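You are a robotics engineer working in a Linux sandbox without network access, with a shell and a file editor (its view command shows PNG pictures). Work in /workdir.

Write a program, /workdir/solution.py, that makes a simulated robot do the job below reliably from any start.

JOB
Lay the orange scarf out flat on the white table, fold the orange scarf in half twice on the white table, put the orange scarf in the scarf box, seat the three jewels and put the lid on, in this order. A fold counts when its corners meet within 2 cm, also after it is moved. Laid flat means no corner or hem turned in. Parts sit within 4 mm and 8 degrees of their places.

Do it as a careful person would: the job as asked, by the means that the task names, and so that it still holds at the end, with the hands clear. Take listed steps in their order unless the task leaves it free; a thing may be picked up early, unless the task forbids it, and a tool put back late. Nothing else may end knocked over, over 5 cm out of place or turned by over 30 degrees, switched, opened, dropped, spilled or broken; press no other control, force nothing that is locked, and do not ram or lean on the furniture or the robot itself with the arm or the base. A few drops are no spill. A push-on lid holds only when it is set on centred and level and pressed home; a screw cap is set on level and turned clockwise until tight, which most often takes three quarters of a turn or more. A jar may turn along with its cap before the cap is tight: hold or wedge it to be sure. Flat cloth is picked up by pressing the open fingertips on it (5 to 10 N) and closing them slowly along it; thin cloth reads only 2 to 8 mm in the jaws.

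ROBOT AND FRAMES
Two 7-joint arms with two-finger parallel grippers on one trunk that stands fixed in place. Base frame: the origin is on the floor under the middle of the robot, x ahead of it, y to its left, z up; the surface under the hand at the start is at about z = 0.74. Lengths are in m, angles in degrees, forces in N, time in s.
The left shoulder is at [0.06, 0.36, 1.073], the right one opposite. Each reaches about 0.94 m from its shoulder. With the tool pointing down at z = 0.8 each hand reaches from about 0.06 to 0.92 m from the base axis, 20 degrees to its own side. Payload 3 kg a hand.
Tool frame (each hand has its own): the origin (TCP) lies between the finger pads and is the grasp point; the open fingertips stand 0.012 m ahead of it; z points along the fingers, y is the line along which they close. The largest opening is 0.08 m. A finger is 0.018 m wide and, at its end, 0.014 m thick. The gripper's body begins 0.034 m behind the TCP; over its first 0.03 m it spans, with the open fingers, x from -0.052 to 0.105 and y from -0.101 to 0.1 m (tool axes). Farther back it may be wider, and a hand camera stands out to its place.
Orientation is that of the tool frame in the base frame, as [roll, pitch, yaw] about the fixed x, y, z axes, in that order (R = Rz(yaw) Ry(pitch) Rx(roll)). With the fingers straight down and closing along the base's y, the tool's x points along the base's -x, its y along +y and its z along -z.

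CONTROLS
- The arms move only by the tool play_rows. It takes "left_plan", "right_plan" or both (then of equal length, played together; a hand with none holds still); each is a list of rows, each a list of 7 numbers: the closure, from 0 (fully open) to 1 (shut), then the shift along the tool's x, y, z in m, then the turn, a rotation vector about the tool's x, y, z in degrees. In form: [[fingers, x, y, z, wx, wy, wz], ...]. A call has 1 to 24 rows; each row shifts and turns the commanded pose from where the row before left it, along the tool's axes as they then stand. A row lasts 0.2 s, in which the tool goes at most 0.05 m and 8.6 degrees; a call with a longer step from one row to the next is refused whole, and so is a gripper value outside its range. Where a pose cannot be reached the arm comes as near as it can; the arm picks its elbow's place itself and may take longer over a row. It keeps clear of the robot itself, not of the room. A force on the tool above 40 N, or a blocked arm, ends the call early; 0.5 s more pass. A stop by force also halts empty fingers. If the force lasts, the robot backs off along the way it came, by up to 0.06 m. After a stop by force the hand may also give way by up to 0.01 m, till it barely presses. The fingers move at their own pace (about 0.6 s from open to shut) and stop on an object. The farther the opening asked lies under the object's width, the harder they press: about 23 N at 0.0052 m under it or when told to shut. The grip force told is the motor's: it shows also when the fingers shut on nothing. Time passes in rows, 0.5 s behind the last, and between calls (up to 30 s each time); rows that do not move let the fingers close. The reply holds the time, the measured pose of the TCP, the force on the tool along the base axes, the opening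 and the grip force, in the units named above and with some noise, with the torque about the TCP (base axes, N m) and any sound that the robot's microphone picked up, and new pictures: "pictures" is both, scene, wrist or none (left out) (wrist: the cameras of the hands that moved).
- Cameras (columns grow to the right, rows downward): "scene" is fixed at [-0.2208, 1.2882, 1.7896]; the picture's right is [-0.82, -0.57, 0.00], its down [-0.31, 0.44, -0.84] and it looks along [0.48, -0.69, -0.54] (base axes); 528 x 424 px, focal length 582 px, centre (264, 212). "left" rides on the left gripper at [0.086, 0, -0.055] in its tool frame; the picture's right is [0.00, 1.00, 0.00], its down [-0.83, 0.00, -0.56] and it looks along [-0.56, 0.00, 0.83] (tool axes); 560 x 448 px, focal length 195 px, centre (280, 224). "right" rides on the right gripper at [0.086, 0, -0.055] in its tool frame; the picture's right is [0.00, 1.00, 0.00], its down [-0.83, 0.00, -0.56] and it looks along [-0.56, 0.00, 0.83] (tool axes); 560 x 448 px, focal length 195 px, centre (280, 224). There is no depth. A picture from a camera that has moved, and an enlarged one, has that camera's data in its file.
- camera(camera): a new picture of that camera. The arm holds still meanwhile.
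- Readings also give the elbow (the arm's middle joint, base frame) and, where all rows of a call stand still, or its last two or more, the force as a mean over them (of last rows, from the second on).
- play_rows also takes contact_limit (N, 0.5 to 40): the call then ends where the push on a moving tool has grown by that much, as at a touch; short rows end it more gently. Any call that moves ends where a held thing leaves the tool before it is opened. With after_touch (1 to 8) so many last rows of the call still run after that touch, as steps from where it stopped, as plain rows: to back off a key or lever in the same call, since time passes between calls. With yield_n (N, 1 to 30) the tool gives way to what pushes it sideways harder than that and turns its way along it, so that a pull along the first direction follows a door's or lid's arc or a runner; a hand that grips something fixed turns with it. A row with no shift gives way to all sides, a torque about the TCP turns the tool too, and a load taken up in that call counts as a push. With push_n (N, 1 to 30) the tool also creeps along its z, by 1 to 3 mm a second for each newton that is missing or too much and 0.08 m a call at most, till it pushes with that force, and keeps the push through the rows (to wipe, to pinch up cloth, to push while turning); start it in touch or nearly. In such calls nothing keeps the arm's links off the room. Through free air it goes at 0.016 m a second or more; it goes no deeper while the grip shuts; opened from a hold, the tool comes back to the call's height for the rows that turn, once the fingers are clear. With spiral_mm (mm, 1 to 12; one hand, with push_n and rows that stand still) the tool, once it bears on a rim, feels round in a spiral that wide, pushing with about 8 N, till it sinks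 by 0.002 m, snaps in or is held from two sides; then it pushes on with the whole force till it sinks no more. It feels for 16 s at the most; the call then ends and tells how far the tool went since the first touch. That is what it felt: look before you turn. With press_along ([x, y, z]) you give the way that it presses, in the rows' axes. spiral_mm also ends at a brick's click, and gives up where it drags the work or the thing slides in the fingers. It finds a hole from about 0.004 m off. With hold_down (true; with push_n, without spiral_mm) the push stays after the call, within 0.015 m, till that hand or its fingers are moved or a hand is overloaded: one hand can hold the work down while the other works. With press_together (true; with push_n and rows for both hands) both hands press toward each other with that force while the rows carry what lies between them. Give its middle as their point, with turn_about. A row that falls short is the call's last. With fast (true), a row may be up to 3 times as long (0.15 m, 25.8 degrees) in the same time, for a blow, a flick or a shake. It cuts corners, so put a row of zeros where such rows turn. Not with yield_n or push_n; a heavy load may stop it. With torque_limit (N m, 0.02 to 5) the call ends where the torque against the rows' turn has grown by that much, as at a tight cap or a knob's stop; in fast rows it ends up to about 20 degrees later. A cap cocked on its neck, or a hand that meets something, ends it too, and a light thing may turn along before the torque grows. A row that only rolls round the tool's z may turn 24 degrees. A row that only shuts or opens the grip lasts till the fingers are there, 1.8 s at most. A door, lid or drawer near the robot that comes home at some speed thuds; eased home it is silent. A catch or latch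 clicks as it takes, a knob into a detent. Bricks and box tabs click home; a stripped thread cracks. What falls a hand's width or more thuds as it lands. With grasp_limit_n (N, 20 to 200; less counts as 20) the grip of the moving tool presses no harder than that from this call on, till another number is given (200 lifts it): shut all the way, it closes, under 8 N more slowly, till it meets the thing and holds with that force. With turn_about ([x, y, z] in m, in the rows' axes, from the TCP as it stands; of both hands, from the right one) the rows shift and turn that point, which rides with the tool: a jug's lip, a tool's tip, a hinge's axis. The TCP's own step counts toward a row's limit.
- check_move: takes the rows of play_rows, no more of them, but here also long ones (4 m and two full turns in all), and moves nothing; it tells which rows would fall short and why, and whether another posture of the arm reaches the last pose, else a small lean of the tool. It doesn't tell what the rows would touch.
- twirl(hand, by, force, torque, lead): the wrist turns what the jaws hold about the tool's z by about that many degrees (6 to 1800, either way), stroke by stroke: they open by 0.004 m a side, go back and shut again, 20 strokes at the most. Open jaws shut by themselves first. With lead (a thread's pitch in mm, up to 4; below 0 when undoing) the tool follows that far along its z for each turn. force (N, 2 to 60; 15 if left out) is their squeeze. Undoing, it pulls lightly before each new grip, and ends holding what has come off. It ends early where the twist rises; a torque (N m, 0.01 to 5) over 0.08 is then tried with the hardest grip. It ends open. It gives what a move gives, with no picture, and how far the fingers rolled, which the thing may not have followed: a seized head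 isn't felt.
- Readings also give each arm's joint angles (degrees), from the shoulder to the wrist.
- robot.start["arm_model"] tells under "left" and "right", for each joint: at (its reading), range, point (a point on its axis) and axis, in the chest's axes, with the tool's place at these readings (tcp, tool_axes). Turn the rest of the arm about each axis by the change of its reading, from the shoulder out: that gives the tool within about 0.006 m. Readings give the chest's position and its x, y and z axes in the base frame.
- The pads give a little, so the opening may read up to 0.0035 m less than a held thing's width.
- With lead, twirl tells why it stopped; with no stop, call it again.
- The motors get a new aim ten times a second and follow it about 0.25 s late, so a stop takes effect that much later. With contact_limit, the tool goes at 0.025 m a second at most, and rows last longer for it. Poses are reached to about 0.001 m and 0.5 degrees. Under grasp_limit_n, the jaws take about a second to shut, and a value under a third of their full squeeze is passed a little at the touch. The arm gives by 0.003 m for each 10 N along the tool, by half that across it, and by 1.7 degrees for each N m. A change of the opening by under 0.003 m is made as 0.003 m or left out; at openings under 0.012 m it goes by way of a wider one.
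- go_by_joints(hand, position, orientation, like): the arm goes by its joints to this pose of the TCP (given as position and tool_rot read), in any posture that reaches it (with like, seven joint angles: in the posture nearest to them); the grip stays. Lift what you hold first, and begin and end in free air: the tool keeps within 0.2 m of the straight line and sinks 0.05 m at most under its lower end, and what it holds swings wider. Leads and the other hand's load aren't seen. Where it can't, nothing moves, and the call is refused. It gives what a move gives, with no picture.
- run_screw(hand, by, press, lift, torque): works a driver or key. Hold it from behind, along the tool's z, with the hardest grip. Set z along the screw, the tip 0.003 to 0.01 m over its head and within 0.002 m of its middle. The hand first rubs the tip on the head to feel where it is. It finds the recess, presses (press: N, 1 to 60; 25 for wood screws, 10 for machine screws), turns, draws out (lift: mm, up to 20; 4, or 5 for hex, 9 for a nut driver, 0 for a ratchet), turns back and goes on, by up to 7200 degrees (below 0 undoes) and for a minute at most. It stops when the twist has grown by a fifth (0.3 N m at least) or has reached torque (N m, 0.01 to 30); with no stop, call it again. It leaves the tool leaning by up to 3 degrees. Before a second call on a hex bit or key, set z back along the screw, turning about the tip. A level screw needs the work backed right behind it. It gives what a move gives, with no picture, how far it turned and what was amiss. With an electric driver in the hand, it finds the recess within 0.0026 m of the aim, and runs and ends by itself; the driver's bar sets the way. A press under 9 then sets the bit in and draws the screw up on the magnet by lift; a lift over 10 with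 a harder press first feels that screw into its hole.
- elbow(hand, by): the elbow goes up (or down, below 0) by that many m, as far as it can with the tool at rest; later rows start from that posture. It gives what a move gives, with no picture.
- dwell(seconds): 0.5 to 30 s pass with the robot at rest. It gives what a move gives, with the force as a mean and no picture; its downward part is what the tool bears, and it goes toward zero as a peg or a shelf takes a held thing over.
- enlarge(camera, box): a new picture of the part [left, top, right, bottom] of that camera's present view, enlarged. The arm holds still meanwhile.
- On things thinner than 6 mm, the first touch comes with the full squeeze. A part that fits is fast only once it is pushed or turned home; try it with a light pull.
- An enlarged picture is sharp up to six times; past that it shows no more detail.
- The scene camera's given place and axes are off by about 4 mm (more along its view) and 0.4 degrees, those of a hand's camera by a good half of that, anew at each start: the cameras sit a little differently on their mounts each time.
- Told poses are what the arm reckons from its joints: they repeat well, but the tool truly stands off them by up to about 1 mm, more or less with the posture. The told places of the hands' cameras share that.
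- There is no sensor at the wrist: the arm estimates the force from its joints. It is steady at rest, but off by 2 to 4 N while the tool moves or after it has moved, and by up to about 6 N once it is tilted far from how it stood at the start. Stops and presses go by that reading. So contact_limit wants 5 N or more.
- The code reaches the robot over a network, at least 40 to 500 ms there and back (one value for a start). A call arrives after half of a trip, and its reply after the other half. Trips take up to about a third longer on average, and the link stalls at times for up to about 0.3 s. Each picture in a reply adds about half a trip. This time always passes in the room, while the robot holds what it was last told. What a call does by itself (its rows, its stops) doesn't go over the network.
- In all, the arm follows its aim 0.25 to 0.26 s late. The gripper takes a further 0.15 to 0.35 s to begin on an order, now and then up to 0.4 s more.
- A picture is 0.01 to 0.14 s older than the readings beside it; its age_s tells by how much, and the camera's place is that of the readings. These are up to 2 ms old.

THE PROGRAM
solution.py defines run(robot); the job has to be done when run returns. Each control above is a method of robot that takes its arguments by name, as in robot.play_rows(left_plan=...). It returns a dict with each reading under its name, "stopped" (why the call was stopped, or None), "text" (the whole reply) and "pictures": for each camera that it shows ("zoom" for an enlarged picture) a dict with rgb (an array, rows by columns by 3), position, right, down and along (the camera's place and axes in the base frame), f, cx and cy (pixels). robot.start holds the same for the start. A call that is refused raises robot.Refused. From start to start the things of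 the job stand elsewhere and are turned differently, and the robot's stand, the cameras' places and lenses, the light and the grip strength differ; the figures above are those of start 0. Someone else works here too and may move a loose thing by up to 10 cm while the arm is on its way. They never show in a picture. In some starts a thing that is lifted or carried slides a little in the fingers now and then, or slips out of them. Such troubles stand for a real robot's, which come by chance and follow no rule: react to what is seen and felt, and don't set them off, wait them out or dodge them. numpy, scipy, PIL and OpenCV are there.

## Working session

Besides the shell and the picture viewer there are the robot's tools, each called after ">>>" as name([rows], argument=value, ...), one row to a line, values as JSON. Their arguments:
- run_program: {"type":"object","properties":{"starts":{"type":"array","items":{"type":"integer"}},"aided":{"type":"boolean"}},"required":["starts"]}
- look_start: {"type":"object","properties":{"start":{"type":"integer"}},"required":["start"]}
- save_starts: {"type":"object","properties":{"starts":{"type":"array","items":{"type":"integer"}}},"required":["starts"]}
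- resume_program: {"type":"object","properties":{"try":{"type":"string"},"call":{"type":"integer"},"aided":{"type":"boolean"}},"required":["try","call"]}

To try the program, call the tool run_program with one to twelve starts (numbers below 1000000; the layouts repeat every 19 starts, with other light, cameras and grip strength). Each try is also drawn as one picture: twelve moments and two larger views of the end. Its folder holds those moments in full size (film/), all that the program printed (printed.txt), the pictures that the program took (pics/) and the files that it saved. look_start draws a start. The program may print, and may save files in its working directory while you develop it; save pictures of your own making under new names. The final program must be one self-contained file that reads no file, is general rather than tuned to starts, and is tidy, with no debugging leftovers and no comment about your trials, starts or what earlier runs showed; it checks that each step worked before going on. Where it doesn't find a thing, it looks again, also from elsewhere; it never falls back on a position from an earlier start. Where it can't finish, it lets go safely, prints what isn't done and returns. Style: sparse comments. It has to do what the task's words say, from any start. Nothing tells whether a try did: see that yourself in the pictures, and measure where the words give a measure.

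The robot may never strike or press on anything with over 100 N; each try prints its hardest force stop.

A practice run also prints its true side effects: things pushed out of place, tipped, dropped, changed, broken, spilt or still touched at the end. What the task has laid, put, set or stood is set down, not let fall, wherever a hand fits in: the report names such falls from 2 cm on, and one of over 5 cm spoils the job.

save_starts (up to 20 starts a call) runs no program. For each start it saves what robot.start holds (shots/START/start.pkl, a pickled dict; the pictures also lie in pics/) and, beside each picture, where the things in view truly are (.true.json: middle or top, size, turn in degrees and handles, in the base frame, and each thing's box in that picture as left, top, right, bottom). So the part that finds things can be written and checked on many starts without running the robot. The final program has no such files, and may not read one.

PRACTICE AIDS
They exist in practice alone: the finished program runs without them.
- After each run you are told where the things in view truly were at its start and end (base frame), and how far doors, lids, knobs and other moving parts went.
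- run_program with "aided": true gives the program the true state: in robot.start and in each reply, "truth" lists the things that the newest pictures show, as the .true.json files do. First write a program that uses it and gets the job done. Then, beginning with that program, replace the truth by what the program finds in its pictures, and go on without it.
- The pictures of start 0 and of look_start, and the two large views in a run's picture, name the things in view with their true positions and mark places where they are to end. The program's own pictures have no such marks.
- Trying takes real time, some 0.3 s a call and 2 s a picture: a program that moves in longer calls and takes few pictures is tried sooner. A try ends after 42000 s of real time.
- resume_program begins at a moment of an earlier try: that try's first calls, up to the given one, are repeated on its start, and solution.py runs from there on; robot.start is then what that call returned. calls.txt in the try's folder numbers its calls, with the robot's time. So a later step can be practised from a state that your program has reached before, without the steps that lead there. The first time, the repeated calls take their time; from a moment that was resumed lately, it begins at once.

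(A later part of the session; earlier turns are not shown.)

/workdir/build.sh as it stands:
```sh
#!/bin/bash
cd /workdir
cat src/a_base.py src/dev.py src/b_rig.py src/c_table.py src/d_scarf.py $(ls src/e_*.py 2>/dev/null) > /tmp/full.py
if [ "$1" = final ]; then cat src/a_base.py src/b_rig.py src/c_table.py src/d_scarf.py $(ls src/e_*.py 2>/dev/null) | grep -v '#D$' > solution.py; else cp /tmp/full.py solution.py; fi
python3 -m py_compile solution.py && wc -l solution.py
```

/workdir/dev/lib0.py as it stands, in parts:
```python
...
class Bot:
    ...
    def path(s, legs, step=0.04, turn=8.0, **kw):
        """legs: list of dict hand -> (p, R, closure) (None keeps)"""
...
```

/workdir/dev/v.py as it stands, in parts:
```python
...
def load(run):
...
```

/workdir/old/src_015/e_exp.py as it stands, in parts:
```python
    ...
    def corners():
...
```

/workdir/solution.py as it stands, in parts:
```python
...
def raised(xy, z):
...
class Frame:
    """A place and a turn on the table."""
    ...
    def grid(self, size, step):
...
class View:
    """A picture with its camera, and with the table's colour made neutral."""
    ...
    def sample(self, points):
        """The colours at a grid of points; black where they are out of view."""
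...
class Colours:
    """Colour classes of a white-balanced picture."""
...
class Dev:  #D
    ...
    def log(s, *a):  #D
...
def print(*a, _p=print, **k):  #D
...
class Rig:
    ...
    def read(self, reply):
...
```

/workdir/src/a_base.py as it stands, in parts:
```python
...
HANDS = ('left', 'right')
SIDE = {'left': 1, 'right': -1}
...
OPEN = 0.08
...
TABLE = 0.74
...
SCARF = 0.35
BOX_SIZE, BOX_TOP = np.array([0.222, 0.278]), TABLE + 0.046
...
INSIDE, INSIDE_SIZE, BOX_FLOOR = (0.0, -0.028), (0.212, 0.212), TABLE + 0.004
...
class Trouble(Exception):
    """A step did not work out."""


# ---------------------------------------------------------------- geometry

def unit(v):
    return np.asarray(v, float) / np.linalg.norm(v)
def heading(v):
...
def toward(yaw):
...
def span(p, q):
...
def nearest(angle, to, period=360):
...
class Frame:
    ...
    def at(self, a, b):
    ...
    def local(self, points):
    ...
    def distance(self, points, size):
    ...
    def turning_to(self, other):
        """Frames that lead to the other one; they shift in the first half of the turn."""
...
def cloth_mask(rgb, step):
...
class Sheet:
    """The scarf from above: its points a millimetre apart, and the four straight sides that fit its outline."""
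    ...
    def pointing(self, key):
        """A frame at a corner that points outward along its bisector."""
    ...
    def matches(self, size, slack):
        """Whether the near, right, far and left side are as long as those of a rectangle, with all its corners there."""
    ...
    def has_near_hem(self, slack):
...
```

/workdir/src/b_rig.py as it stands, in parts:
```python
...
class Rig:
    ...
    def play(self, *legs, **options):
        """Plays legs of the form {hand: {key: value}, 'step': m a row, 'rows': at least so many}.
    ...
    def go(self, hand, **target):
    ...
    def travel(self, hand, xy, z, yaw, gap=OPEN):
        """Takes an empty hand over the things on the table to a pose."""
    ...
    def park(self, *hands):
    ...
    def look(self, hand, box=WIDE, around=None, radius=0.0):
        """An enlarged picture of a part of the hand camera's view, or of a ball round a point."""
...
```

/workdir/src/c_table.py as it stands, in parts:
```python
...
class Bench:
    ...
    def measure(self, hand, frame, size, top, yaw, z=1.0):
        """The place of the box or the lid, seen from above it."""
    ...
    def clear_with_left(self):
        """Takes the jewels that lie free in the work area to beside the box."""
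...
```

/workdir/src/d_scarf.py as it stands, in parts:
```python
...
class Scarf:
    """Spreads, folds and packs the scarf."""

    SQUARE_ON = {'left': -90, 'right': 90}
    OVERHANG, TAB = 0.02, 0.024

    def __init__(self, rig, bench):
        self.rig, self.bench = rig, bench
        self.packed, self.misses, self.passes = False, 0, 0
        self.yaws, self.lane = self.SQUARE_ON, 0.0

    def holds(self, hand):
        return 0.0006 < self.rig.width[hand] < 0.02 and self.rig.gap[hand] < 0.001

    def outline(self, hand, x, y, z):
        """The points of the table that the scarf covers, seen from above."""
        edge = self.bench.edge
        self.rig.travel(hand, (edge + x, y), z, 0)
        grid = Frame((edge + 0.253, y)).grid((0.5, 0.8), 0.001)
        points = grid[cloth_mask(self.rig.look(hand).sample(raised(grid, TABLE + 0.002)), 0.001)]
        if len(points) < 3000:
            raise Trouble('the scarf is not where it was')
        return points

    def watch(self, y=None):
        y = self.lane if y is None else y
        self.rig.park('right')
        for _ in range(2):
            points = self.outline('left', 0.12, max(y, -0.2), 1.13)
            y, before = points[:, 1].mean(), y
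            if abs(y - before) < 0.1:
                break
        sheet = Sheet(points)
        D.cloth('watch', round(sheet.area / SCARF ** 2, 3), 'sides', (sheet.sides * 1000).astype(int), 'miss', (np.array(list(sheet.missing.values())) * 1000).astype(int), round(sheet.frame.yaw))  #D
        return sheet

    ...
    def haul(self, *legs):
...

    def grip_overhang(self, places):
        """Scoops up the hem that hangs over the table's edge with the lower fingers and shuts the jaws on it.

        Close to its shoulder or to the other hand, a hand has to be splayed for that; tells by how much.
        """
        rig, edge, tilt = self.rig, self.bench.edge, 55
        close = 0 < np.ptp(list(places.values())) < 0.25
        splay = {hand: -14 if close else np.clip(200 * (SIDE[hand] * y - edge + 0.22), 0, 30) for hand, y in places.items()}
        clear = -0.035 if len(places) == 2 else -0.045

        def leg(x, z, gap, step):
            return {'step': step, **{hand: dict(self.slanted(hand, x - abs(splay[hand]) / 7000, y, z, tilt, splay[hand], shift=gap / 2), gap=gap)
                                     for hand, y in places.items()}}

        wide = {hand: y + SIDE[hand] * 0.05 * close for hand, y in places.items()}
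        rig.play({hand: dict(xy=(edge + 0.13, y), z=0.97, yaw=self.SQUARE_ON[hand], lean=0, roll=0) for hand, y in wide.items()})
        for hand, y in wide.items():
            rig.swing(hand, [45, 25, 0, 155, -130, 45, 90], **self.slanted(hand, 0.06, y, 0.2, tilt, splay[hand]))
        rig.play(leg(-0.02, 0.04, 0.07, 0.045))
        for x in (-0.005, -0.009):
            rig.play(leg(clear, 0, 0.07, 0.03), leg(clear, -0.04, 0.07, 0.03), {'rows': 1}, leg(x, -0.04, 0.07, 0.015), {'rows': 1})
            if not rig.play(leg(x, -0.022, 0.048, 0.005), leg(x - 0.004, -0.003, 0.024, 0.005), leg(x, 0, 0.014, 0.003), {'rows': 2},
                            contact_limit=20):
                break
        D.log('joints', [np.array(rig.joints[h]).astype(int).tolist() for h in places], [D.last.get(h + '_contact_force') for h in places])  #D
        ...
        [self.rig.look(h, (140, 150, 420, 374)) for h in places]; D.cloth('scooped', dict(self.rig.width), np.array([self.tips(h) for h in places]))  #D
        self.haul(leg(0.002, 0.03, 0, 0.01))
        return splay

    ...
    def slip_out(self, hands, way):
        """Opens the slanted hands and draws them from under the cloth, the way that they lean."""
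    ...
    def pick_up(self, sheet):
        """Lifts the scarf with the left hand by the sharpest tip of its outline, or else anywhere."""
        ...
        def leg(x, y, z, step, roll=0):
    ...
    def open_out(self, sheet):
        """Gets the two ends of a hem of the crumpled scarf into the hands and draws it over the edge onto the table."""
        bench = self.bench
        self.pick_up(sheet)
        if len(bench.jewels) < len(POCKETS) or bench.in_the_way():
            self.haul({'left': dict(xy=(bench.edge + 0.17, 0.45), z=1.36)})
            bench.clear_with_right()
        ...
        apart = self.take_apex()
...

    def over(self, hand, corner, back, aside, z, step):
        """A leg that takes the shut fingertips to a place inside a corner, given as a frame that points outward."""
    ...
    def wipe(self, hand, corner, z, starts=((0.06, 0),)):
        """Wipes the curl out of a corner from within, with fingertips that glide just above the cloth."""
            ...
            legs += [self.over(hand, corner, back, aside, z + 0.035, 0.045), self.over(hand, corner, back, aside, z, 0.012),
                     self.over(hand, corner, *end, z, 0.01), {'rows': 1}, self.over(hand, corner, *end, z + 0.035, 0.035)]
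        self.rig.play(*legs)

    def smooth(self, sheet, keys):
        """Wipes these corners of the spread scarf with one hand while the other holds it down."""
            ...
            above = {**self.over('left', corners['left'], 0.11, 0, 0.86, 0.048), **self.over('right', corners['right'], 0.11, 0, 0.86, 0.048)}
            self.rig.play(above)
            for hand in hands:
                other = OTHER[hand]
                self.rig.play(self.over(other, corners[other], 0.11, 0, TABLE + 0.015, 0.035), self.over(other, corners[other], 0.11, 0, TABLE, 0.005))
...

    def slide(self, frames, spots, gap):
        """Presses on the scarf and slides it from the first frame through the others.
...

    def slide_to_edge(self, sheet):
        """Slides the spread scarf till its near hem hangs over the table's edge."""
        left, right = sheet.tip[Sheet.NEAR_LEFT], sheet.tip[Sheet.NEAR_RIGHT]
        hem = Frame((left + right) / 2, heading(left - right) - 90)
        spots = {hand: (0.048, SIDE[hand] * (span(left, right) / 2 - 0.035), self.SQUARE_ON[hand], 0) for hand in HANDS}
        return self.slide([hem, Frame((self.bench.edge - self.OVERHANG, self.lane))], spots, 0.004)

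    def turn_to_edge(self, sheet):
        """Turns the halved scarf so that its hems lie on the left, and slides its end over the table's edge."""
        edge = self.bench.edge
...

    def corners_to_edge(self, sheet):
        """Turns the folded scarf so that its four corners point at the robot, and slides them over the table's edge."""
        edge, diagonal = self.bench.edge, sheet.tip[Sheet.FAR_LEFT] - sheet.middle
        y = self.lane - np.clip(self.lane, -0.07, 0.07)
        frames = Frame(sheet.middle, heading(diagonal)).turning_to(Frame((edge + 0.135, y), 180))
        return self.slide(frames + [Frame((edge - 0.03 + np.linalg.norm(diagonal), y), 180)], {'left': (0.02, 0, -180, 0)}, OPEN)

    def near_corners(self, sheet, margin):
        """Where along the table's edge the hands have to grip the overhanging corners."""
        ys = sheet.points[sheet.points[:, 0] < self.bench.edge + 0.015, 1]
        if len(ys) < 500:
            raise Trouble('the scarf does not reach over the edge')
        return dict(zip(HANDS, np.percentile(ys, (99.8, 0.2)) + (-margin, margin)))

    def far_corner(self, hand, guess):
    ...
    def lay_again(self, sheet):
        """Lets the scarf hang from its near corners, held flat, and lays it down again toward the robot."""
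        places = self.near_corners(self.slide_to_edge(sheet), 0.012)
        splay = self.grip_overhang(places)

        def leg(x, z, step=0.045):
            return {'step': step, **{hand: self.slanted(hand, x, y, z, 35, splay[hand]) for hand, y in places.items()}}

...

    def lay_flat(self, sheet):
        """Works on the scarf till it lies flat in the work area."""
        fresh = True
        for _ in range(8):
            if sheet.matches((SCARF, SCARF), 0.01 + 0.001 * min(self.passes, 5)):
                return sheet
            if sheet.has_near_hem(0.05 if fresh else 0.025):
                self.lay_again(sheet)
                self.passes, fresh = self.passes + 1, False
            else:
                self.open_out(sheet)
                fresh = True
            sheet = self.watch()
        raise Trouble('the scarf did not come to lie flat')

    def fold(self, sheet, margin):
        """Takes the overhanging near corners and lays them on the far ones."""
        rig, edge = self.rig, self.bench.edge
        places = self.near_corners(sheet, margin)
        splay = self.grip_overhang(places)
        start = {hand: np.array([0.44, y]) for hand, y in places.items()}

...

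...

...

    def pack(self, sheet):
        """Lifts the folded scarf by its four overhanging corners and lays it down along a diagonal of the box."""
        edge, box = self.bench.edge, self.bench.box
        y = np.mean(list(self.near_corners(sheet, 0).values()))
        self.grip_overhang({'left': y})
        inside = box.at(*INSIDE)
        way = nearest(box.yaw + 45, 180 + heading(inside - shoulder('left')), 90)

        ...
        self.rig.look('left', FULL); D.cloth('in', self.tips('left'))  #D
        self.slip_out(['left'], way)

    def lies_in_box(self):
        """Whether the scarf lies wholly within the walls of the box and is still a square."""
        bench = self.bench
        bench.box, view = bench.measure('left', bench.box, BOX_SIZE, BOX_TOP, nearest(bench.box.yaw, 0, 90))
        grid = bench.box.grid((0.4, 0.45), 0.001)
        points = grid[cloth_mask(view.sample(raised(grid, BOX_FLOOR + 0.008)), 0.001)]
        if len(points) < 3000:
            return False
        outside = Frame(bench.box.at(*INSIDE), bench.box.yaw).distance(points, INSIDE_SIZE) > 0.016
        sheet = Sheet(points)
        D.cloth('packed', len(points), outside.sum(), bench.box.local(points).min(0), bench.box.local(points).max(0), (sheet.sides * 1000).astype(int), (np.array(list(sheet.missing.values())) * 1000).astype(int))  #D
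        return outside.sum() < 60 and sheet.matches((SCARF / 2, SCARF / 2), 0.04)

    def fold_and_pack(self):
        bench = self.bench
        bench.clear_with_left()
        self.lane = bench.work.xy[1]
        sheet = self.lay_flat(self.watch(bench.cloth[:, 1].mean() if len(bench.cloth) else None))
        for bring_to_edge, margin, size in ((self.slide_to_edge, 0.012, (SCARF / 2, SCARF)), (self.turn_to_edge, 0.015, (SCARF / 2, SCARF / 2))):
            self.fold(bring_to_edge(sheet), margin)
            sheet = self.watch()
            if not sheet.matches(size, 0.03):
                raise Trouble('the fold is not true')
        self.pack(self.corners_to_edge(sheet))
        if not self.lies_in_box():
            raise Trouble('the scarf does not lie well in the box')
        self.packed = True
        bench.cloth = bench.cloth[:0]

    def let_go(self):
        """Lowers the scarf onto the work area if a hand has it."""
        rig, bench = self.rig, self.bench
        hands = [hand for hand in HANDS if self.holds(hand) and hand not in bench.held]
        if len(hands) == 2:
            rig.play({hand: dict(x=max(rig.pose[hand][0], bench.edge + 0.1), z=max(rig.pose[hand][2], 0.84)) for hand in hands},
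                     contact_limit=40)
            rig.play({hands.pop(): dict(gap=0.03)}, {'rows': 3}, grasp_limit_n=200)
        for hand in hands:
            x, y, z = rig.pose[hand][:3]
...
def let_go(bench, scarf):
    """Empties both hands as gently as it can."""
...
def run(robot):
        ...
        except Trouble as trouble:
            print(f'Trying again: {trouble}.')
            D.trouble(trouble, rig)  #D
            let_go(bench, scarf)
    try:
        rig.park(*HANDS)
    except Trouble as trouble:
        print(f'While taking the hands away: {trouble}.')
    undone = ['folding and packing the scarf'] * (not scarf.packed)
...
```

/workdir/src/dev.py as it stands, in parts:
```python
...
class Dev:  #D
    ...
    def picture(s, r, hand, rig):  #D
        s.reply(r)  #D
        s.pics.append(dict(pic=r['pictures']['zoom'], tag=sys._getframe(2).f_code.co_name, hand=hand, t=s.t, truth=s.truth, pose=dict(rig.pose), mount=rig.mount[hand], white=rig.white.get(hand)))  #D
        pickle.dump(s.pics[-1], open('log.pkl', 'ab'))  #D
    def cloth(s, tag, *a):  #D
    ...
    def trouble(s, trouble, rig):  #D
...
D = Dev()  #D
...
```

```bash
cd /workdir; ls -la runs/*/log.pkl | awk '{print $5,$9}' | tail -40; cat dev/tag.py; cat dev/rect.py; ls shots/0 shots/0/pics
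```

```text
24914400 runs/032_start57/log.pkl
19630767 runs/032_start58/log.pkl
24161016 runs/032_start59/log.pkl
30956073 runs/032_start60/log.pkl
20384723 runs/032_start61/log.pkl
31708172 runs/032_start62/log.pkl
26425592 runs/032_start63/log.pkl
27181824 runs/032_start64/log.pkl
18874040 runs/032_start65/log.pkl
19630150 runs/032_start66/log.pkl
15099139 runs/032_start67/log.pkl
21140938 runs/032_start68/log.pkl
24914354 runs/037_start70/log.pkl
19631067 runs/038_start70/log.pkl
10568638 runs/039_start81/log.pkl
9059117 runs/039_start82/log.pkl
8305135 runs/039_start83/log.pkl
8303902 runs/039_start84/log.pkl
8304147 runs/039_start85/log.pkl
23458632 runs/039_start86/log.pkl
6794058 runs/039_start87/log.pkl
24779965 runs/039_start88/log.pkl
26557351 runs/039_start89/log.pkl
25721583 runs/039_start90/log.pkl
22431953 runs/039_start91/log.pkl
9058818 runs/039_start92/log.pkl
24159715 runs/040_start100/log.pkl
28690637 runs/040_start101/log.pkl
27180204 runs/040_start103/log.pkl
29446201 runs/040_start106/log.pkl
21894345 runs/040_start109/log.pkl
21138900 runs/040_start110/log.pkl
26426021 runs/040_start87/log.pkl
28690301 runs/040_start93/log.pkl
38503678 runs/040_start94/log.pkl
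27181211 runs/040_start96/log.pkl
26426020 runs/040_start97/log.pkl
9059392 runs/042_start70/log.pkl
6794853 runs/043_start70/log.pkl
3774731 runs/044_start70/log.pkl
# tag.py run starts regex [offset,offset] : the pictures taken just before log lines that match
import sys,re,glob
sys.path[:0]=['/workdir/dev']; from v import load,sheet
run,starts,pat=sys.argv[1:4]; kw=dict(a.split('=') for a in sys.argv[4:]); offs=[int(o) for o in kw.pop('o','0').split(',')]; top=int(kw.pop('n',99)); ims=[]
for d in sorted(glob.glob(f'/workdir/runs/{run}_start*'),key=lambda d:int(d.split('start')[-1])):
    k=d.split('start')[-1]
    if starts!='all' and k not in starts.split(','): continue
    P=load(d.split('/')[-1]); n=0
    for l in open(d+'/log.txt'):
        if re.search(pat,l) and n<top:
            n+=1; t=float(l.split('|')[0]); i=max(j for j,p in enumerate(P) if p['t']<=t+.6)
            ims+=[(P[i+o]['pic']['rgb'],f"{k}:{i+o} {P[i+o]['tag']} {P[i+o]['t']:.0f}") for o in offs if i+o<len(P)]
sheet(ims,**{k:int(v) for k,v in kw.items()})
# rect.py run starts regex [n] [cols] [w]: rectified top views (with true corners) of the pictures just before matching log lines
import sys,re,glob,numpy as np,cv2
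sys.path[:0]=['/workdir/dev','/workdir']; from v import load,sheet
import solution as S
run,starts,pat=sys.argv[1:4]; kw=dict(a.split('=') for a in sys.argv[4:]); top=int(kw.pop('n',99)); R=float(kw.pop('r',.22)); z=float(kw.pop('z',.742)); at=kw.pop('at','mean'); ims=[]
for d in sorted(glob.glob(f'/workdir/runs/{run}_start*'),key=lambda d:int(d.split('start')[-1])):
    k=d.split('start')[-1]
    if starts!='all' and k not in starts.split(','): continue
    P=load(d.split('/')[-1]); n=0; last=-99
    for l in open(d+'/log.txt'):
        if re.search(pat,l) and n<top:
            t=float(l.split('|')[0])
            if t-last<float(kw.get('skip',0)): continue
            last=t; n+=1; p=[p for p in P if p['t']<=t+.6][-1]
            v=S.View(p['pic'],p['white'] if p['white'] is not None else np.ones(3),p['mount']); c=np.array(p['truth'].get('orange scarf',{}).get('own_corners',[[.55,0,.74]]*4))
            m=c.mean(0) if at=='mean' else c[np.argmin(c@eval(at))]
            F=S.Frame(m); g=F.grid((2*R*.8,2*R),R/200); im=np.clip(v.sample(S.raised(g,z)),0,255).astype(np.uint8).copy()
            for i,q in enumerate(c):
                u=(F.local(q)+(R*.8,R))/(R/200); cv2.circle(im,(int(u[1]),int(u[0])),4,[(255,0,0),(0,0,255),(0,160,0),(0,0,0)][i],2)
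            ims.append((im,f"{k} {t:.0f}"))
kw.pop('skip',0); sheet(ims,**{k:int(v) for k,v in kw.items()})
shots/0:
pics
start.pkl

shots/0/pics:
000_left.json
000_left.png
000_left.true.json
000_right.json
000_right.png
000_right.true.json
000_scene.json
000_scene.png
000_scene.true.json
```

```bash
cd /workdir; cat dev/v.py; python3 dev/tag.py 040 all 'slid' n=1 cols=4 w=400; python3 dev/s.py 040 all slid 60 | head -50
```

```text
import sys, pickle, glob, numpy as np, cv2
def load(run):
    out=[]
    try: f=open(f'/workdir/runs/{run}/log.pkl','rb')
    except FileNotFoundError: return out
    while True:
        try: out.append(pickle.load(f))
        except Exception: break
    return out
def sheet(ims, path='/workdir/pics/a.png', cols=4, w=400):
    tiles=[]
    for im,txt in ims:
        im=np.ascontiguousarray(np.clip(im,0,255).astype(np.uint8))
        s=min(w/im.shape[1], w*0.8/im.shape[0]); im=cv2.resize(im,(int(im.shape[1]*s),int(im.shape[0]*s)),interpolation=cv2.INTER_AREA)
        t=np.zeros((int(w*0.8),w,3),np.uint8); t[:im.shape[0],:im.shape[1]]=im
        cv2.putText(t,txt,(3,14),0,0.45,(0,0,0),3); cv2.putText(t,txt,(3,14),0,0.45,(0,255,0),1); tiles.append(t)
    cols=min(cols,len(tiles))
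    while len(tiles)%cols: tiles.append(np.zeros_like(tiles[0]))
    cv2.imwrite(path,np.vstack([np.hstack(tiles[i:i+cols]) for i in range(0,len(tiles),cols)])[...,::-1])
if __name__=='__main__':
    # usage: v.py [cols=4] [w=400] run:idx,idx | run:tag | run (list)
    ims=[];kw={}
    for a in sys.argv[1:]:
        if '=' in a: k,v=a.split('='); kw[k]=int(v) if v.isdigit() else v; continue
        run,_,sel=a.partition(':')
        r,s=run.split('_'); P=load(f'{r}_start{s}')
        if not sel: print(run,' '.join(f"{i}:{p['tag']}@{p['t']:.0f}" for i,p in enumerate(P))); continue
        for x in sel.split(','):
            if x.lstrip('-').isdigit(): idx=[int(x)%len(P)]
            elif '..' in x: a0,b0=x.split('..'); idx=range(int(a0),min(int(b0)+1,len(P)))
            else: idx=[i for i,p in enumerate(P) if p['tag']==x]
            ims+=[(P[i]['pic']['rgb'],f"{s}:{i} {P[i]['tag']} {P[i]['hand'][0]} {P[i]['t']:.0f}") for i in idx]
    if ims: sheet(ims,**kw)
== 87
== 93
== 94
== 96
== 97
== 100
== 101
== 103
== 106
== 108
...
== 109
== 110Traceback (most recent call last):
  File "/workdir/dev/tag.py", line 13, in <module>
    sheet(ims,**{k:int(v) for k,v in kw.items()})
    ~~~~~^^^^^^^^^^^^^^^^^^^^^^^^^^^^^^^^^^^^^^^^
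  File "/workdir/dev/v.py", line 18, in sheet
    while len(tiles)%cols: tiles.append(np.zeros_like(tiles[0]))
          ~~~~~~~~~~^~~~~
ZeroDivisionError: integer modulo by zero
```

View /workdir/pics/a.png

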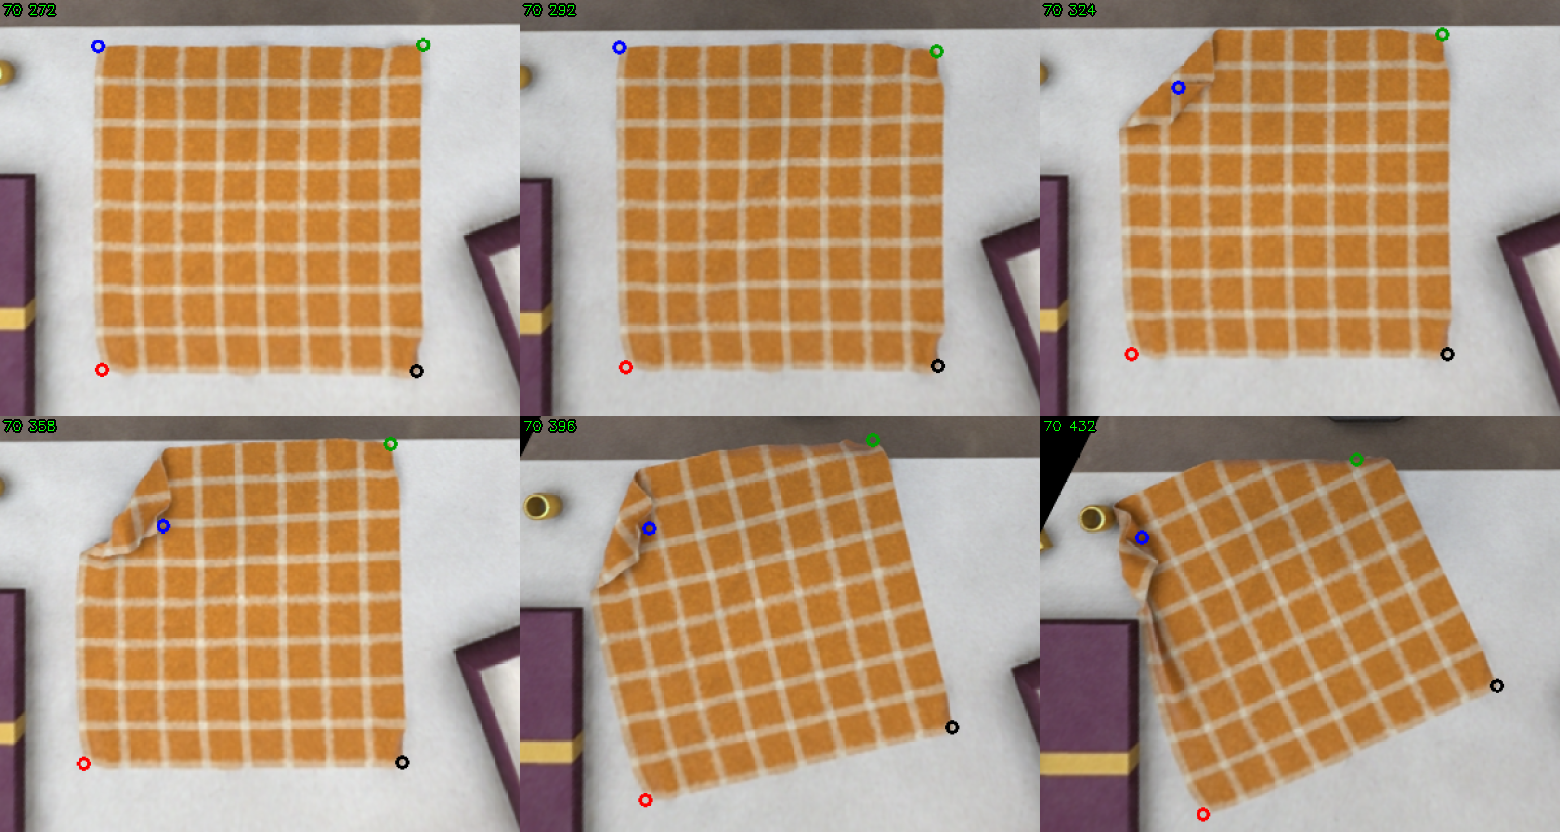

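```bash
cd /workdir; cat > dev/floor.py <<'E'
import sys,glob,numpy as np,re
sys.path[:0]=['/workdir/dev','/workdir']; from v import load,sheet
import solution as S
ims=[]
for d in sorted(glob.glob('/workdir/runs/0[34]*_start*/log.pkl')):
    run=d.split('/')[-2]; P=[p for p in load(run) if p['tag']=='outline' and p['hand']=='left']
    if not P: continue
    m=re.search(r'work \[([-\d.]+), ([-\d.]+)\] ([\d.]+)',open(d.replace('pkl','txt')).read())
    if not m: continue
    edge,lane=float(m[3]),float(m[2]); p=P[0]; v=S.View(p['pic'],p['white'],p['mount'])
    g=S.Frame((edge-.025,lane)).grid((.03,.5),.002); rgb=v.sample(S.raised(g,.735)); c=S.Colours(rgb)
    print(run,int(run.split('start')[1])%19,np.median(rgb.reshape(-1,3),0).astype(int),'warmth',np.percentile(c.warmth,[50,95]).round(2),'orange',c.orange.mean().round(2),'warm',c.warm.mean().round(2))
E
python3 dev/floor.py
```

```text
032_start57 0 [99 91 84] warmth [0.15 0.18] orange 0.0 warm 0.46
032_start58 1 [92 83 77] warmth [0.16 0.18] orange 0.0 warm 0.81
032_start59 2 [91 83 77] warmth [0.15 0.17] orange 0.0 warm 0.42
032_start60 3 [99 91 86] warmth [0.13 0.15] orange 0.0 warm 0.09
032_start61 4 [96 88 81] warmth [0.14 0.17] orange 0.0 warm 0.35
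032_start62 5 [83 72 62] warmth [0.23 0.26] orange 0.0 warm 0.93
032_start63 6 [68 60 55] warmth [0.17 0.2 ] orange 0.0 warm 0.84
032_start64 7 [94 85 77] warmth [0.17 0.19] orange 0.0 warm 0.91
032_start65 8 [110 100  92] warmth [0.16 0.18] orange 0.0 warm 0.7
032_start66 9 [97 89 84] warmth [0.14 0.16] orange 0.0 warm 0.12
032_start67 10 [117 104  97] warmth [0.16 0.19] orange 0.0 warm 0.7
032_start68 11 [85 77 71] warmth [0.17 0.2 ] orange 0.0 warm 0.79
037_start70 13 [103  93  85] warmth [0.17 0.2 ] orange 0.0 warm 0.82
039_start86 10 [94 85 79] warmth [0.16 0.18] orange 0.0 warm 0.59
039_start88 12 [113 102  92] warmth [0.17 0.19] orange 0.0 warm 0.92
039_start89 13 [107  98  92] warmth [0.13 0.15] orange 0.0 warm 0.1
039_start90 14 [87 79 73] warmth [0.15 0.17] orange 0.0 warm 0.46
039_start91 15 [71 65 60] warmth [0.15 0.18] orange 0.0 warm 0.56
040_start100 5 [105  95  87] warmth [0.16 0.18] orange 0.0 warm 0.76
040_start101 6 [88 80 75] warmth [0.14 0.17] orange 0.0 warm 0.31
040_start103 8 [84 76 71] warmth [0.16 0.18] orange 0.0 warm 0.71
040_start106 11 [97 87 80] warmth [0.17 0.19] orange 0.0 warm 0.86
040_start109 14 [92 84 77] warmth [0.15 0.17] orange 0.0 warm 0.56
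040_start110 15 [76 69 65] warmth [0.15 0.17] orange 0.0 warm 0.36
040_start87 11 [92 84 77] warmth [0.15 0.18] orange 0.0 warm 0.52
040_start93 17 [83 77 71] warmth [0.14 0.17] orange 0.0 warm 0.42
040_start94 18 [116 104  95] warmth [0.17 0.2 ] orange 0.0 warm 0.84
040_start96 1 [85 77 71] warmth [0.14 0.17] orange 0.0 warm 0.36
040_start97 2 [107  99  93] warmth [0.11 0.16] orange 0.0 warm 0.09
```

```bash
cd /workdir; cat dev/pk.py; for f in runs/0[34]*/log.txt; do grep -B4 -A6 ' way ' $f | grep -E 'scooped|packed|slid' | sed -E "s/.*scooped \{'left': ([0-9.]+).*\]\] T (\[\[.*\]\]).* d (\[.*\])/W \1 \3/; s/.*packed.* d (\[.*\])/P \1/; s/.*slid.* T (\[\[.*\]\]).*/S \1/" | tr '\n' ' ' | sed "s|^|$(dirname $f | cut -c6-) |"; [ -n "$(grep ' way ' $f)" ] && echo; done | cut -c1-200
```

```text
import sys,re,glob
rows=[]
for run in sys.argv[1:]:
    for d in sorted(glob.glob(f'/workdir/runs/{run}_start*')):
        try: L=open(d+'/log.txt').read().split('\n')
        except: continue
        st=None; first=True
        for l in L:
            if ' tip ' in l: st={'f':first}; first=False
            elif st is not None and ' pinched ' in l and 'w' not in st: st['w']=float(re.search(r"'left': ([\d.]+)",l)[1])
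            elif st is not None and ' taut ' in l and 't' not in st: st['t']=float(l.split()[4]); st['w2']=float(re.search(r"'left': ([\d.]+)",l)[1])
            elif st is not None and ' apex ' in l: st['sep']=eval(l.split(' d ')[-1])[0]; rows.append(st); st=None
print(' '.join(f"{r['w']*1e4:.0f}/{r['w2']*1e4:.0f}:{r['t']*1e3:.0f}:{r['sep']}{'*'*r['f']}" for r in sorted(rows,key=lambda r:r['t'])))
030_start10   189|21 packed [[.777,.293,.746],[.752,.282,.745],[.668,.29,.751],[.647,.341,.745]] 0.27 
031_start10   201|33 packed [[.694,.293,.745],[.691,.263,.745],[.695,.25,.745],[.683,.304,.745]] 0.27 
034_start69 P [29,30,37,48,50,72] 
034_start70 P [15,16,19,33,33,46] 
034_start71 P [5,12,28,32,38,42] 
034_start72 P [16,20,24,24,42,44] 
034_start73 P [6,9,14,17,24,30] 
034_start76 P [11,21,34,39,48,50] 
034_start77 P [7,25,26,33,52,54] 
034_start78 P [19,24,31,32,43,55] 
034_start79 P [14,16,30,44,56,67] 
036_start16     8|0    slide [49, 16, 83, 11, 13, 12, 144, 34, 19, -99] [49, -7, 83, 30, 19, 2, 133, -1, 27, -55]    10|0    slide [49, 16, 83, 11, 13, 12, 144, 34, 19, -99] [49, -7, 83, 30, 19, 2, 13
037_start70 P [6,12,258,262,263,267] 
038_start70 S [[.403,-.003,.74],[.402,-.002,.741],[.394,.003,.745],[.405,.001,.753]] W 0.0064 [3,3,8,9,11,12] P [1,8,8,9,12,12] 
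041_start112 S [[.393,-.045,.738],[.399,-.048,.749],[.396,-.047,.734],[.4,-.041,.739]] W 0.0036 [2,4,5,7,8,10] P [4,8,11,13,13,13] 
041_start113 S [[.336,-.004,.734],[.345,-.02,.752],[.339,-.005,.732],[.344,-.002,.735]] W 0.0036 [5,5,8,12,15,16] P [2,5,7,22,22,24] 
041_start115 S [[.334,.005,.734],[.342,-.003,.741],[.347,.001,.725],[.34,.006,.733]] W 0.0059 [4,5,7,7,7,8] P [3,6,9,11,12,13] 
041_start116 S [[.341,-.005,.738],[.339,.001,.736],[.339,-.001,.736],[.356,-.006,.718]] W 0.0038 [3,5,6,17,19,21] P [3,5,5,15,18,19] 
041_start122 S [[.394,-.009,.732],[.4,-.004,.751],[.391,-.002,.747],[.398,.004,.737]] W 0.0038 [4,5,6,9,9,13] P [12,12,13,14,22,23] 
041_start123 S [[.339,.003,.738],[.342,-.002,.744],[.341,.002,.732],[.349,.01,.737]] W 0.0037 [3,5,6,11,12,15] P [7,9,9,13,14,16] 
041_start126 S [[.345,-.068,.736],[.348,-.054,.736],[.341,-.069,.738],[.566,-.068,.752]] W 0.0029 [5,14,16,211,214,217] P [7,11,18,257,260,262] 
```

```bash
cd /workdir; sed -n '115,119p' runs/034_start70/calls.txt | cut -c1-100; python3 dev/s.py 034 70 'watch' 60 | head; python3 dev/s.py 044 70 'watch|wiped' 100; ls -l --time-style=full-iso runs/04[1-4]*/solution.py runs/04[1-4]*/log.txt | awk '{print $7,$9}' | cut -c1-8,19-
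```

```text
115 266.5 s play_rows
116 270.4 s play_rows
117 270.5 s enlarge
118 274.9 s play_rows
119 276.4 s play_rows
== 70
62|2 watch .257 sides [300,103,304,113] miss [8,0,21,41] -12
219|24 watch 1.004 sides [354,353,349,349] miss [0,9,21,10] 
270|28 watch 1.02 sides [353,354,353,353] miss [0,7,13,5] 0 
320|33 watch 1.02 sides [350,353,354,352] miss [0,6,12,4] 0 
371|36 watch 1.025 sides [352,353,354,354] miss [0,6,12,5] -
403|39 watch .443 sides [357,153,360,148] miss [0,0,9,2] 0 .
468|44 watch .286 sides [196,199,179,181] miss [5,22,16,8] -
== 70
272|0 watch 1.015 sides [351,352,351,351] miss [0,6,13,4] 0 .99 d [340,349,349,352,490,492]
303|4 watch 1.02 sides [356,356,350,359] miss [2,42,12,5] 0 .98 d [327,328,340,352,460,492]
333|9 watch .991 sides [337,354,358,351] miss [0,28,16,6] 0 .95 d [321,326,345,353,460,490]
354|16 wiped L [.3,-.4,1.9] .96 d [324,330,344,353,459,495]
370|18 wiped R [.4,-.2,5.3] .97 d [324,338,346,353,458,502]
05:32:33 runs/041_start111/log.txt
03:01:55 runs/041_start111/solution.py
04:56:07 runs/041_start112/log.txt
03:02:55 runs/041_start112/solution.py
04:34:25 runs/041_start113/log.txt
03:02:01 runs/041_start113/solution.py
05:33:23 runs/041_start114/log.txt
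03:02:48 runs/041_start114/solution.py
05:23:40 runs/041_start115/log.txt
03:02:55 runs/041_start115/solution.py
05:28:44 runs/041_start116/log.txt
03:02:02 runs/041_start116/solution.py
05:33:10 runs/041_start117/log.txt
03:02:51 runs/041_start117/solution.py
05:33:14 runs/041_start118/log.txt
03:02:02 runs/041_start118/solution.py
05:33:08 runs/041_start119/log.txt
03:02:58 runs/041_start119/solution.py
05:32:06 runs/041_start122/log.txt
03:02:02 runs/041_start122/solution.py
04:57:18 runs/041_start123/log.txt
03:02:01 runs/041_start123/solution.py
05:33:03 runs/041_start126/log.txt
03:02:52 runs/041_start126/solution.py
06:39:34 runs/042_start70/log.txt
05:43:23 runs/042_start70/solution.py
07:08:55 runs/043_start70/log.txt
06:47:35 runs/043_start70/solution.py
07:29:46 runs/044_start70/log.txt
07:11:23 runs/044_start70/solution.py
```

```bash
cd /workdir; mv src/e_exp.py exp/e_exp_044.py; python3 - <<'E'
import re
p='src/d_scarf.py'; s=open(p).read()
def rep(a,b,n=1):
    global s
    assert s.count(a)==n,(a,s.count(a)); s=s.replace(a,b)

rep("self.packed, self.misses, self.passes = False, 0, 0","self.packed, self.misses, self.openings = False, 0, 0")
rep('''        """The points of the table that the scarf covers, seen from above."""
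        edge = self.bench.edge
        self.rig.travel(hand, (edge + x, y), z, 0)
        grid = Frame((edge + 0.253, y)).grid((0.5, 0.8), 0.001)
        points = grid[cloth_mask(self.rig.look(hand).sample(raised(grid, TABLE + 0.002)), 0.001)]
''','''        """The points that the scarf covers, on the table and over its edge, seen from above."""
        edge = self.bench.edge
        self.rig.travel(hand, (edge + x, y), z, 0)
        grid = Frame((edge + 0.23, y)).grid((0.54, 0.8), 0.001)
        rgb = self.rig.look(hand).sample(raised(grid, TABLE + 0.002))
        rgb[(grid[..., 0] < edge + 0.003) & (rgb[..., 0] < 1.5 * rgb[..., 2]) & (rgb[..., 0] < 160)] = 0  # the floor
        points = grid[cloth_mask(rgb, 0.001)]
''')
rep('''        bench = self.bench
        self.pick_up(sheet)
''','''        bench = self.bench
        self.pick_up(sheet)
        self.openings += 1
''')
rep('''                     self.over(hand, corner, *end, z, 0.01), {'rows': 1}, self.over(hand, corner, *end, z + 0.035, 0.035)]
        self.rig.play(*legs)
''','''                     self.over(hand, corner, *end, z, 0.01), {'rows': 1}, self.over(hand, corner, *end, z + 0.035, 0.035)]
        self.rig.play(self.over(hand, corner, *starts[0], z + 0.08, 0.048), *legs)
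''')
rep('''            self.rig.play(above)
            for hand in hands:
''','''            self.rig.park('right')
            self.rig.play(above)
            for hand in hands:
''')
rep('''    def slide_to_edge(self, sheet):
        """Slides the spread scarf till its near hem hangs over the table's edge."""
        left, right = sheet.tip[Sheet.NEAR_LEFT], sheet.tip[Sheet.NEAR_RIGHT]
        hem = Frame((left + right) / 2, heading(left - right) - 90)
        spots = {hand: (0.048, SIDE[hand] * (span(left, right) / 2 - 0.035), self.SQUARE_ON[hand], 0) for hand in HANDS}
        return self.slide([hem, Frame((self.bench.edge - self.OVERHANG, self.lane))], spots, 0.004)
''','''    def slide_to_edge(self, sheet):
        """Slides the scarf till its near side hangs over the table's edge."""
        left, right = sheet.tip[Sheet.NEAR_LEFT], sheet.tip[Sheet.NEAR_RIGHT]
        hem, x = Frame((left + right) / 2, heading(left - right) - 90), self.bench.edge - self.OVERHANG
        if span(left, right) < 0.25:
            return self.slide([hem, Frame((x, hem.xy[1]))], {'left': (0.048, 0, 0, 0)}, OPEN)
        spots = {hand: (0.048, SIDE[hand] * (span(left, right) / 2 - 0.035), self.SQUARE_ON[hand], 0) for hand in HANDS}
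        return self.slide([hem, Frame((x, self.lane))], spots, 0.004)
''')
rep('''        edge, diagonal = self.bench.edge, sheet.tip[Sheet.FAR_LEFT] - sheet.middle
        y = self.lane - np.clip(self.lane, -0.07, 0.07)
        frames = Frame(sheet.middle, heading(diagonal)).turning_to(Frame((edge + 0.135, y), 180))
        return self.slide(frames + [Frame((edge - 0.03 + np.linalg.norm(diagonal), y), 180)], {'left': (0.02, 0, -180, 0)}, OPEN)

    def near_corners(self, sheet, margin):
        """Where along the table's edge the hands have to grip the overhanging corners."""
        ys = sheet.points[sheet.points[:, 0] < self.bench.edge + 0.015, 1]
        if len(ys) < 500:
            raise Trouble('the scarf does not reach over the edge')
        return dict(zip(HANDS, np.percentile(ys, (99.8, 0.2)) + (-margin, margin)))
''','''        edge, tip, y = self.bench.edge, sheet.tip[Sheet.FAR_LEFT], self.lane - np.clip(self.lane, -0.07, 0.07)
        for _ in range(3):
            frames = Frame(sheet.middle, nearest(heading(tip - sheet.middle), 90)).turning_to(Frame((edge + 0.135, y), 180))
            frames.append(Frame((edge - 0.03 + span(tip, sheet.middle), y), 180))
            sheet = self.slide(frames, {'left': (0.02, 0, -180, 0)}, OPEN)
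            tip = sheet.points[np.argmin(sheet.points[:, 0])]
            D.log('point', tip[0] - edge)  #D
            if tip[0] < edge - 0.014:
                return sheet.points[np.abs(sheet.points[:, 0] - edge) < 0.015, 1].mean()
        raise Trouble('the corners of the scarf do not hang over the edge')

    def hang_over(self, sheet, margin):
        """Sees to it that both near corners of the slid scarf hang over the edge; tells where to grip them."""
        for tries_left in (2, 1, 0):
            x, y = sheet.points.T
            ends = np.percentile(y[x < max(self.bench.edge + 0.015, x.min() + 0.03)], (99.8, 0.2)) + (-margin, margin)
            overhang = self.bench.edge - np.array([x[np.abs(y - end) < 0.012].min(initial=1) for end in ends])
            D.log('overhang', overhang)  #D
            if overhang.min() > (0.01 if tries_left else 0.005):
                return dict(zip(HANDS, ends))
            if tries_left:
                sheet = self.slide_to_edge(sheet)
        raise Trouble('the scarf does not hang over the edge')
''')
rep('''    def corners_to_edge(self, sheet):
        """Turns the folded scarf so that its four corners point at the robot, and slides them over the table's edge."""
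''','''    def corners_to_edge(self, sheet):
        """Turns the folded scarf and slides its four corners over the table's edge; tells where along it they hang."""
''')
rep("places = self.near_corners(self.slide_to_edge(sheet), 0.012)","places = self.hang_over(self.slide_to_edge(sheet), 0.012)")
rep("places = self.near_corners(sheet, margin)","places = self.hang_over(sheet, margin)")
a=s.index("    def lay_flat(self, sheet):"); b=s.index("    def fold(self, sheet, margin):")
s=s[:a]+'''    def lay_flat(self, sheet):
        """Works on the scarf till it lies flat in the work area."""
        square, passes = (SCARF, SCARF), 0
        while True:
            spread = sheet.matches(square, 0.04)
            if spread or sheet.has_near_hem(0.05):
                curled = [key for key in Sheet.CORNERS if (spread if key[0] > 0 else 0.005 < sheet.missing[key] < 0.035)]
                sheet = self.smooth(sheet, curled) if curled else sheet
            if sheet.matches(square, (0.012, 0.016, 0.019)[passes]):
                return sheet
            if passes < 2 and sheet.has_near_hem(0.025 if passes else 0.05):
                self.lay_again(sheet)
                passes += 1
            elif self.openings < 6:
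                self.open_out(sheet)
                passes = 0
            else:
                raise GiveUp('the scarf did not come to lie flat')
            sheet = self.watch()

'''+s[b:]
a=s.index("    def pack(self, sheet):"); b=s.index("        inside = box.at(*INSIDE)")
s=s[:a]+'''    def pack(self, sheet):
        """Lifts the folded scarf by its four corners and lays it down along a diagonal of the box."""
        edge, box, y = self.bench.edge, self.bench.box, self.corners_to_edge(sheet)
        self.grip_overhang({'left': y}, 4)
'''+s[b:]
a=s.index("        self.slip_out(['left'], way)\n"); b=s.index("    def let_go(self):")
s=s[:a]+'''        self.slip_out(['left'], way)
        points = self.seen_in_box()
        inside = Frame(self.bench.box.at(*INSIDE), self.bench.box.yaw)
        tip = inside.at(*np.clip(inside.local(points[np.argmax(points @ toward(way))]), -0.087, 0.087))
        self.wipe('left', Frame(tip, way), BOX_FLOOR + 0.008)
        self.seen_in_box()

    def seen_in_box(self):
        """The points of the scarf, which has to lie within the walls of the box and still be a square."""
        bench = self.bench
        bench.box, view = bench.measure('left', bench.box, BOX_SIZE, BOX_TOP, nearest(bench.box.yaw, 0, 90))
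        grid = bench.box.grid((0.4, 0.45), 0.001)
        points = grid[cloth_mask(view.sample(raised(grid, BOX_FLOOR + 0.008)), 0.001)]
        outside = Frame(bench.box.at(*INSIDE), bench.box.yaw).distance(points, INSIDE_SIZE) > 0.016
        if len(points) > 3000: sheet = Sheet(points); D.cloth('packed', len(points), outside.sum(), bench.box.local(points).min(0), bench.box.local(points).max(0), (sheet.sides * 1000).astype(int), (np.array(list(sheet.missing.values())) * 1000).astype(int))  #D
        if len(points) < 3000 or outside.sum() > 60 or not Sheet(points).matches((SCARF / 2, SCARF / 2), 0.04):
            raise Trouble('the scarf does not lie well in the box')
        return points

    def settle(self, size, corners, z):
        """Checks a fold by its outline, and wipes down the corners that were laid on each other."""
        sheet = self.watch()
        if not sheet.matches(size, 0.03):
            raise Trouble('the fold is not true')
        for hand, key in corners.items():
            self.wipe(hand, sheet.pointing(key), z)
            self.rig.go(hand, y=sheet.corner[key][1], z=0.9)
        return self.watch()

    def fold_and_pack(self):
        bench = self.bench
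        bench.clear_with_left()
        self.lane = bench.work.xy[1]
        sheet = self.lay_flat(self.watch(bench.cloth[:, 1].mean() if len(bench.cloth) else None))
        self.fold(self.slide_to_edge(sheet), 0.012, 1)
        sheet = self.settle((SCARF / 2, SCARF), {'left': Sheet.FAR_LEFT, 'right': Sheet.FAR_RIGHT}, TABLE + 0.0045)
        self.fold(self.turn_to_edge(sheet), 0.015, 2)
        self.pack(self.settle((SCARF / 2, SCARF / 2), {'left': Sheet.FAR_LEFT}, TABLE + 0.0075))
        self.packed = True
        bench.cloth = bench.cloth[:0]

'''+s[b:]
open(p,'w').write(s)
E
grep -n "scooped" runs/041*/log.txt runs/040*/log.txt runs/038*/log.txt | sed -E "s/.*start([0-9]+).*scooped \{'left': ([0-9.]+), 'right': ([0-9.]+)\}.* ([0-9.]+) d \[([0-9]+),([0-9]+),.*/\1 \2 \3 open \4 d \5 \6/" | awk '$5<0.6'
```

```text
112 0.0096 0.0024 open 0.5 d 8 14
112 0.0036 0.08 open 0.25 d 2 4
113 0.0019 0.0024 open 0.49 d 5 16
113 0.0036 0.0799 open 0.26 d 5 5
114 0.0 0.0022 open 0.48 d 6 11
115 0.0025 0.0028 open 0.5 d 7 9
115 0.0059 0.08 open 0.26 d 4 5
116 0.002 0.0024 open 0.5 d 6 10
116 0.0038 0.08 open 0.26 d 3 5
122 0.0026 0.0023 open 0.5 d 13 15
122 0.0038 0.08 open 0.26 d 4 5
123 0.0021 0.0023 open 0.5 d 5 13
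123 0.0037 0.08 open 0.26 d 3 5
126 0.0016 0.0022 open 0.5 d 13 29
126 0.0029 0.08 open 0.25 d 5 14
70 0.0032 0.0024 open 0.5 d 2 15
70 0.0064 0.08 open 0.27 d 3 3
```

```bash
cd /workdir; python3 - <<'E'
p='src/d_scarf.py'; s=open(p).read()
def rep(a,b,n=1):
    global s
    assert s.count(a)==n,(a,s.count(a)); s=s.replace(a,b)
rep("def grip_overhang(self, places):","def grip_overhang(self, places, layers):")
rep("    OVERHANG, TAB = 0.02, 0.024\n","    OVERHANG, TAB = 0.02, 0.024\n    THICKNESS = {1: 0.0006, 2: 0.00175, 4: 0.00325}  # the least that so many layers read in the jaws\n")
a=s.index("        for x in (-0.005, -0.009):"); b=s.index("        self.haul(leg(0.002, 0.03, 0, 0.01))")
s=s[:a]+'''        x = -0.005
        for tries_left in (2, 1, 0):
            rig.play(leg(clear, 0, 0.07, 0.03), leg(clear, -0.04, 0.07, 0.03), {'rows': 1}, leg(x, -0.04, 0.07, 0.015), {'rows': 1})
            if rig.play(leg(x, -0.022, 0.048, 0.005), leg(x - 0.004, -0.003, 0.024, 0.005), leg(x, 0, 0.014, 0.003), {'rows': 2},
                        contact_limit=20) and tries_left:
                x -= 0.004
                continue
            rig.play(leg(x, 0.002, 0, 0.005), {'rows': 3})
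            [self.rig.look(h, (140, 150, 420, 374)) for h in places]; D.cloth('scooped', x, layers, [self.rig.width[h] for h in places])  #D
            if min(rig.width[hand] for hand in places) > self.THICKNESS[layers] or not tries_left:
                break
            rig.play(leg(x, 0, 0.02, 0.005), {'rows': 4})
            x += 0.0025
'''+s[b:]
rep("        splay = self.grip_overhang(places)\n\n","        splay = self.grip_overhang(places, 1)\n\n")
rep("        splay = self.grip_overhang(places)\n        start","        splay = self.grip_overhang(places, layers)\n        start")
rep("def fold(self, sheet, margin):","def fold(self, sheet, margin, layers):")
rep('''        self.grip_overhang({'left': y}, 4)
''','''        self.grip_overhang({'left': y}, 4)
        if self.rig.width['left'] < self.THICKNESS[4] - 0.0002:
            raise Trouble('not all four corners are in the jaws')
''')
rep('''            print(f'Trying again: {trouble}.')
            D.trouble(trouble, rig)  #D
            let_go(bench, scarf)
''','''            print(f'Trying again: {trouble}.')
            D.trouble(trouble, rig)  #D
            let_go(bench, scarf)
        except GiveUp as trouble:
            print(f'Giving up: {trouble}.')
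            break
''')
open(p,'w').write(s)
p='src/a_base.py'; s=open(p).read()
rep('''    """A step did not work out."""
''','''    """A step did not work out."""


class GiveUp(Exception):
    """A step has been tried often enough."""
''')
open(p,'w').write(s)
p='src/dev.py'; s=open(p).read()
rep("pic=r['pictures']['zoom'], tag","pic={**r['pictures']['zoom'], 'rgb': cv2.imencode('.jpg', np.ascontiguousarray(r['pictures']['zoom']['rgb']).astype(np.uint8), [cv2.IMWRITE_JPEG_QUALITY, 97, cv2.IMWRITE_JPEG_SAMPLING_FACTOR, cv2.IMWRITE_JPEG_SAMPLING_FACTOR_444])[1]}, tag")
open(p,'w').write(s)
p='dev/v.py'; s=open(p).read()
rep("""        except Exception: break
""","""        except Exception: break
        if out[-1]['pic']['rgb'].ndim<3: out[-1]['pic']['rgb']=cv2.imdecode(out[-1]['pic']['rgb'],1)
""")
open(p,'w').write(s)
E
python3 -c "
import cv2,numpy as np;print(cv2.__version__,cv2.IMWRITE_JPEG_SAMPLING_FACTOR_444)
import sys; sys.path[:0]=['dev']; from v import load
p=load('044_start70')[0]['pic']['rgb']; print(p.shape,p.dtype,len(cv2.imencode('.jpg',p,[cv2.IMWRITE_JPEG_QUALITY,97,cv2.IMWRITE_JPEG_SAMPLING_FACTOR,cv2.IMWRITE_JPEG_SAMPLING_FACTOR_444])[1]))"; ./build.sh
```

```text
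4.12.0 1118481
(448, 560, 3) uint8 137253
1562 solution.py
```

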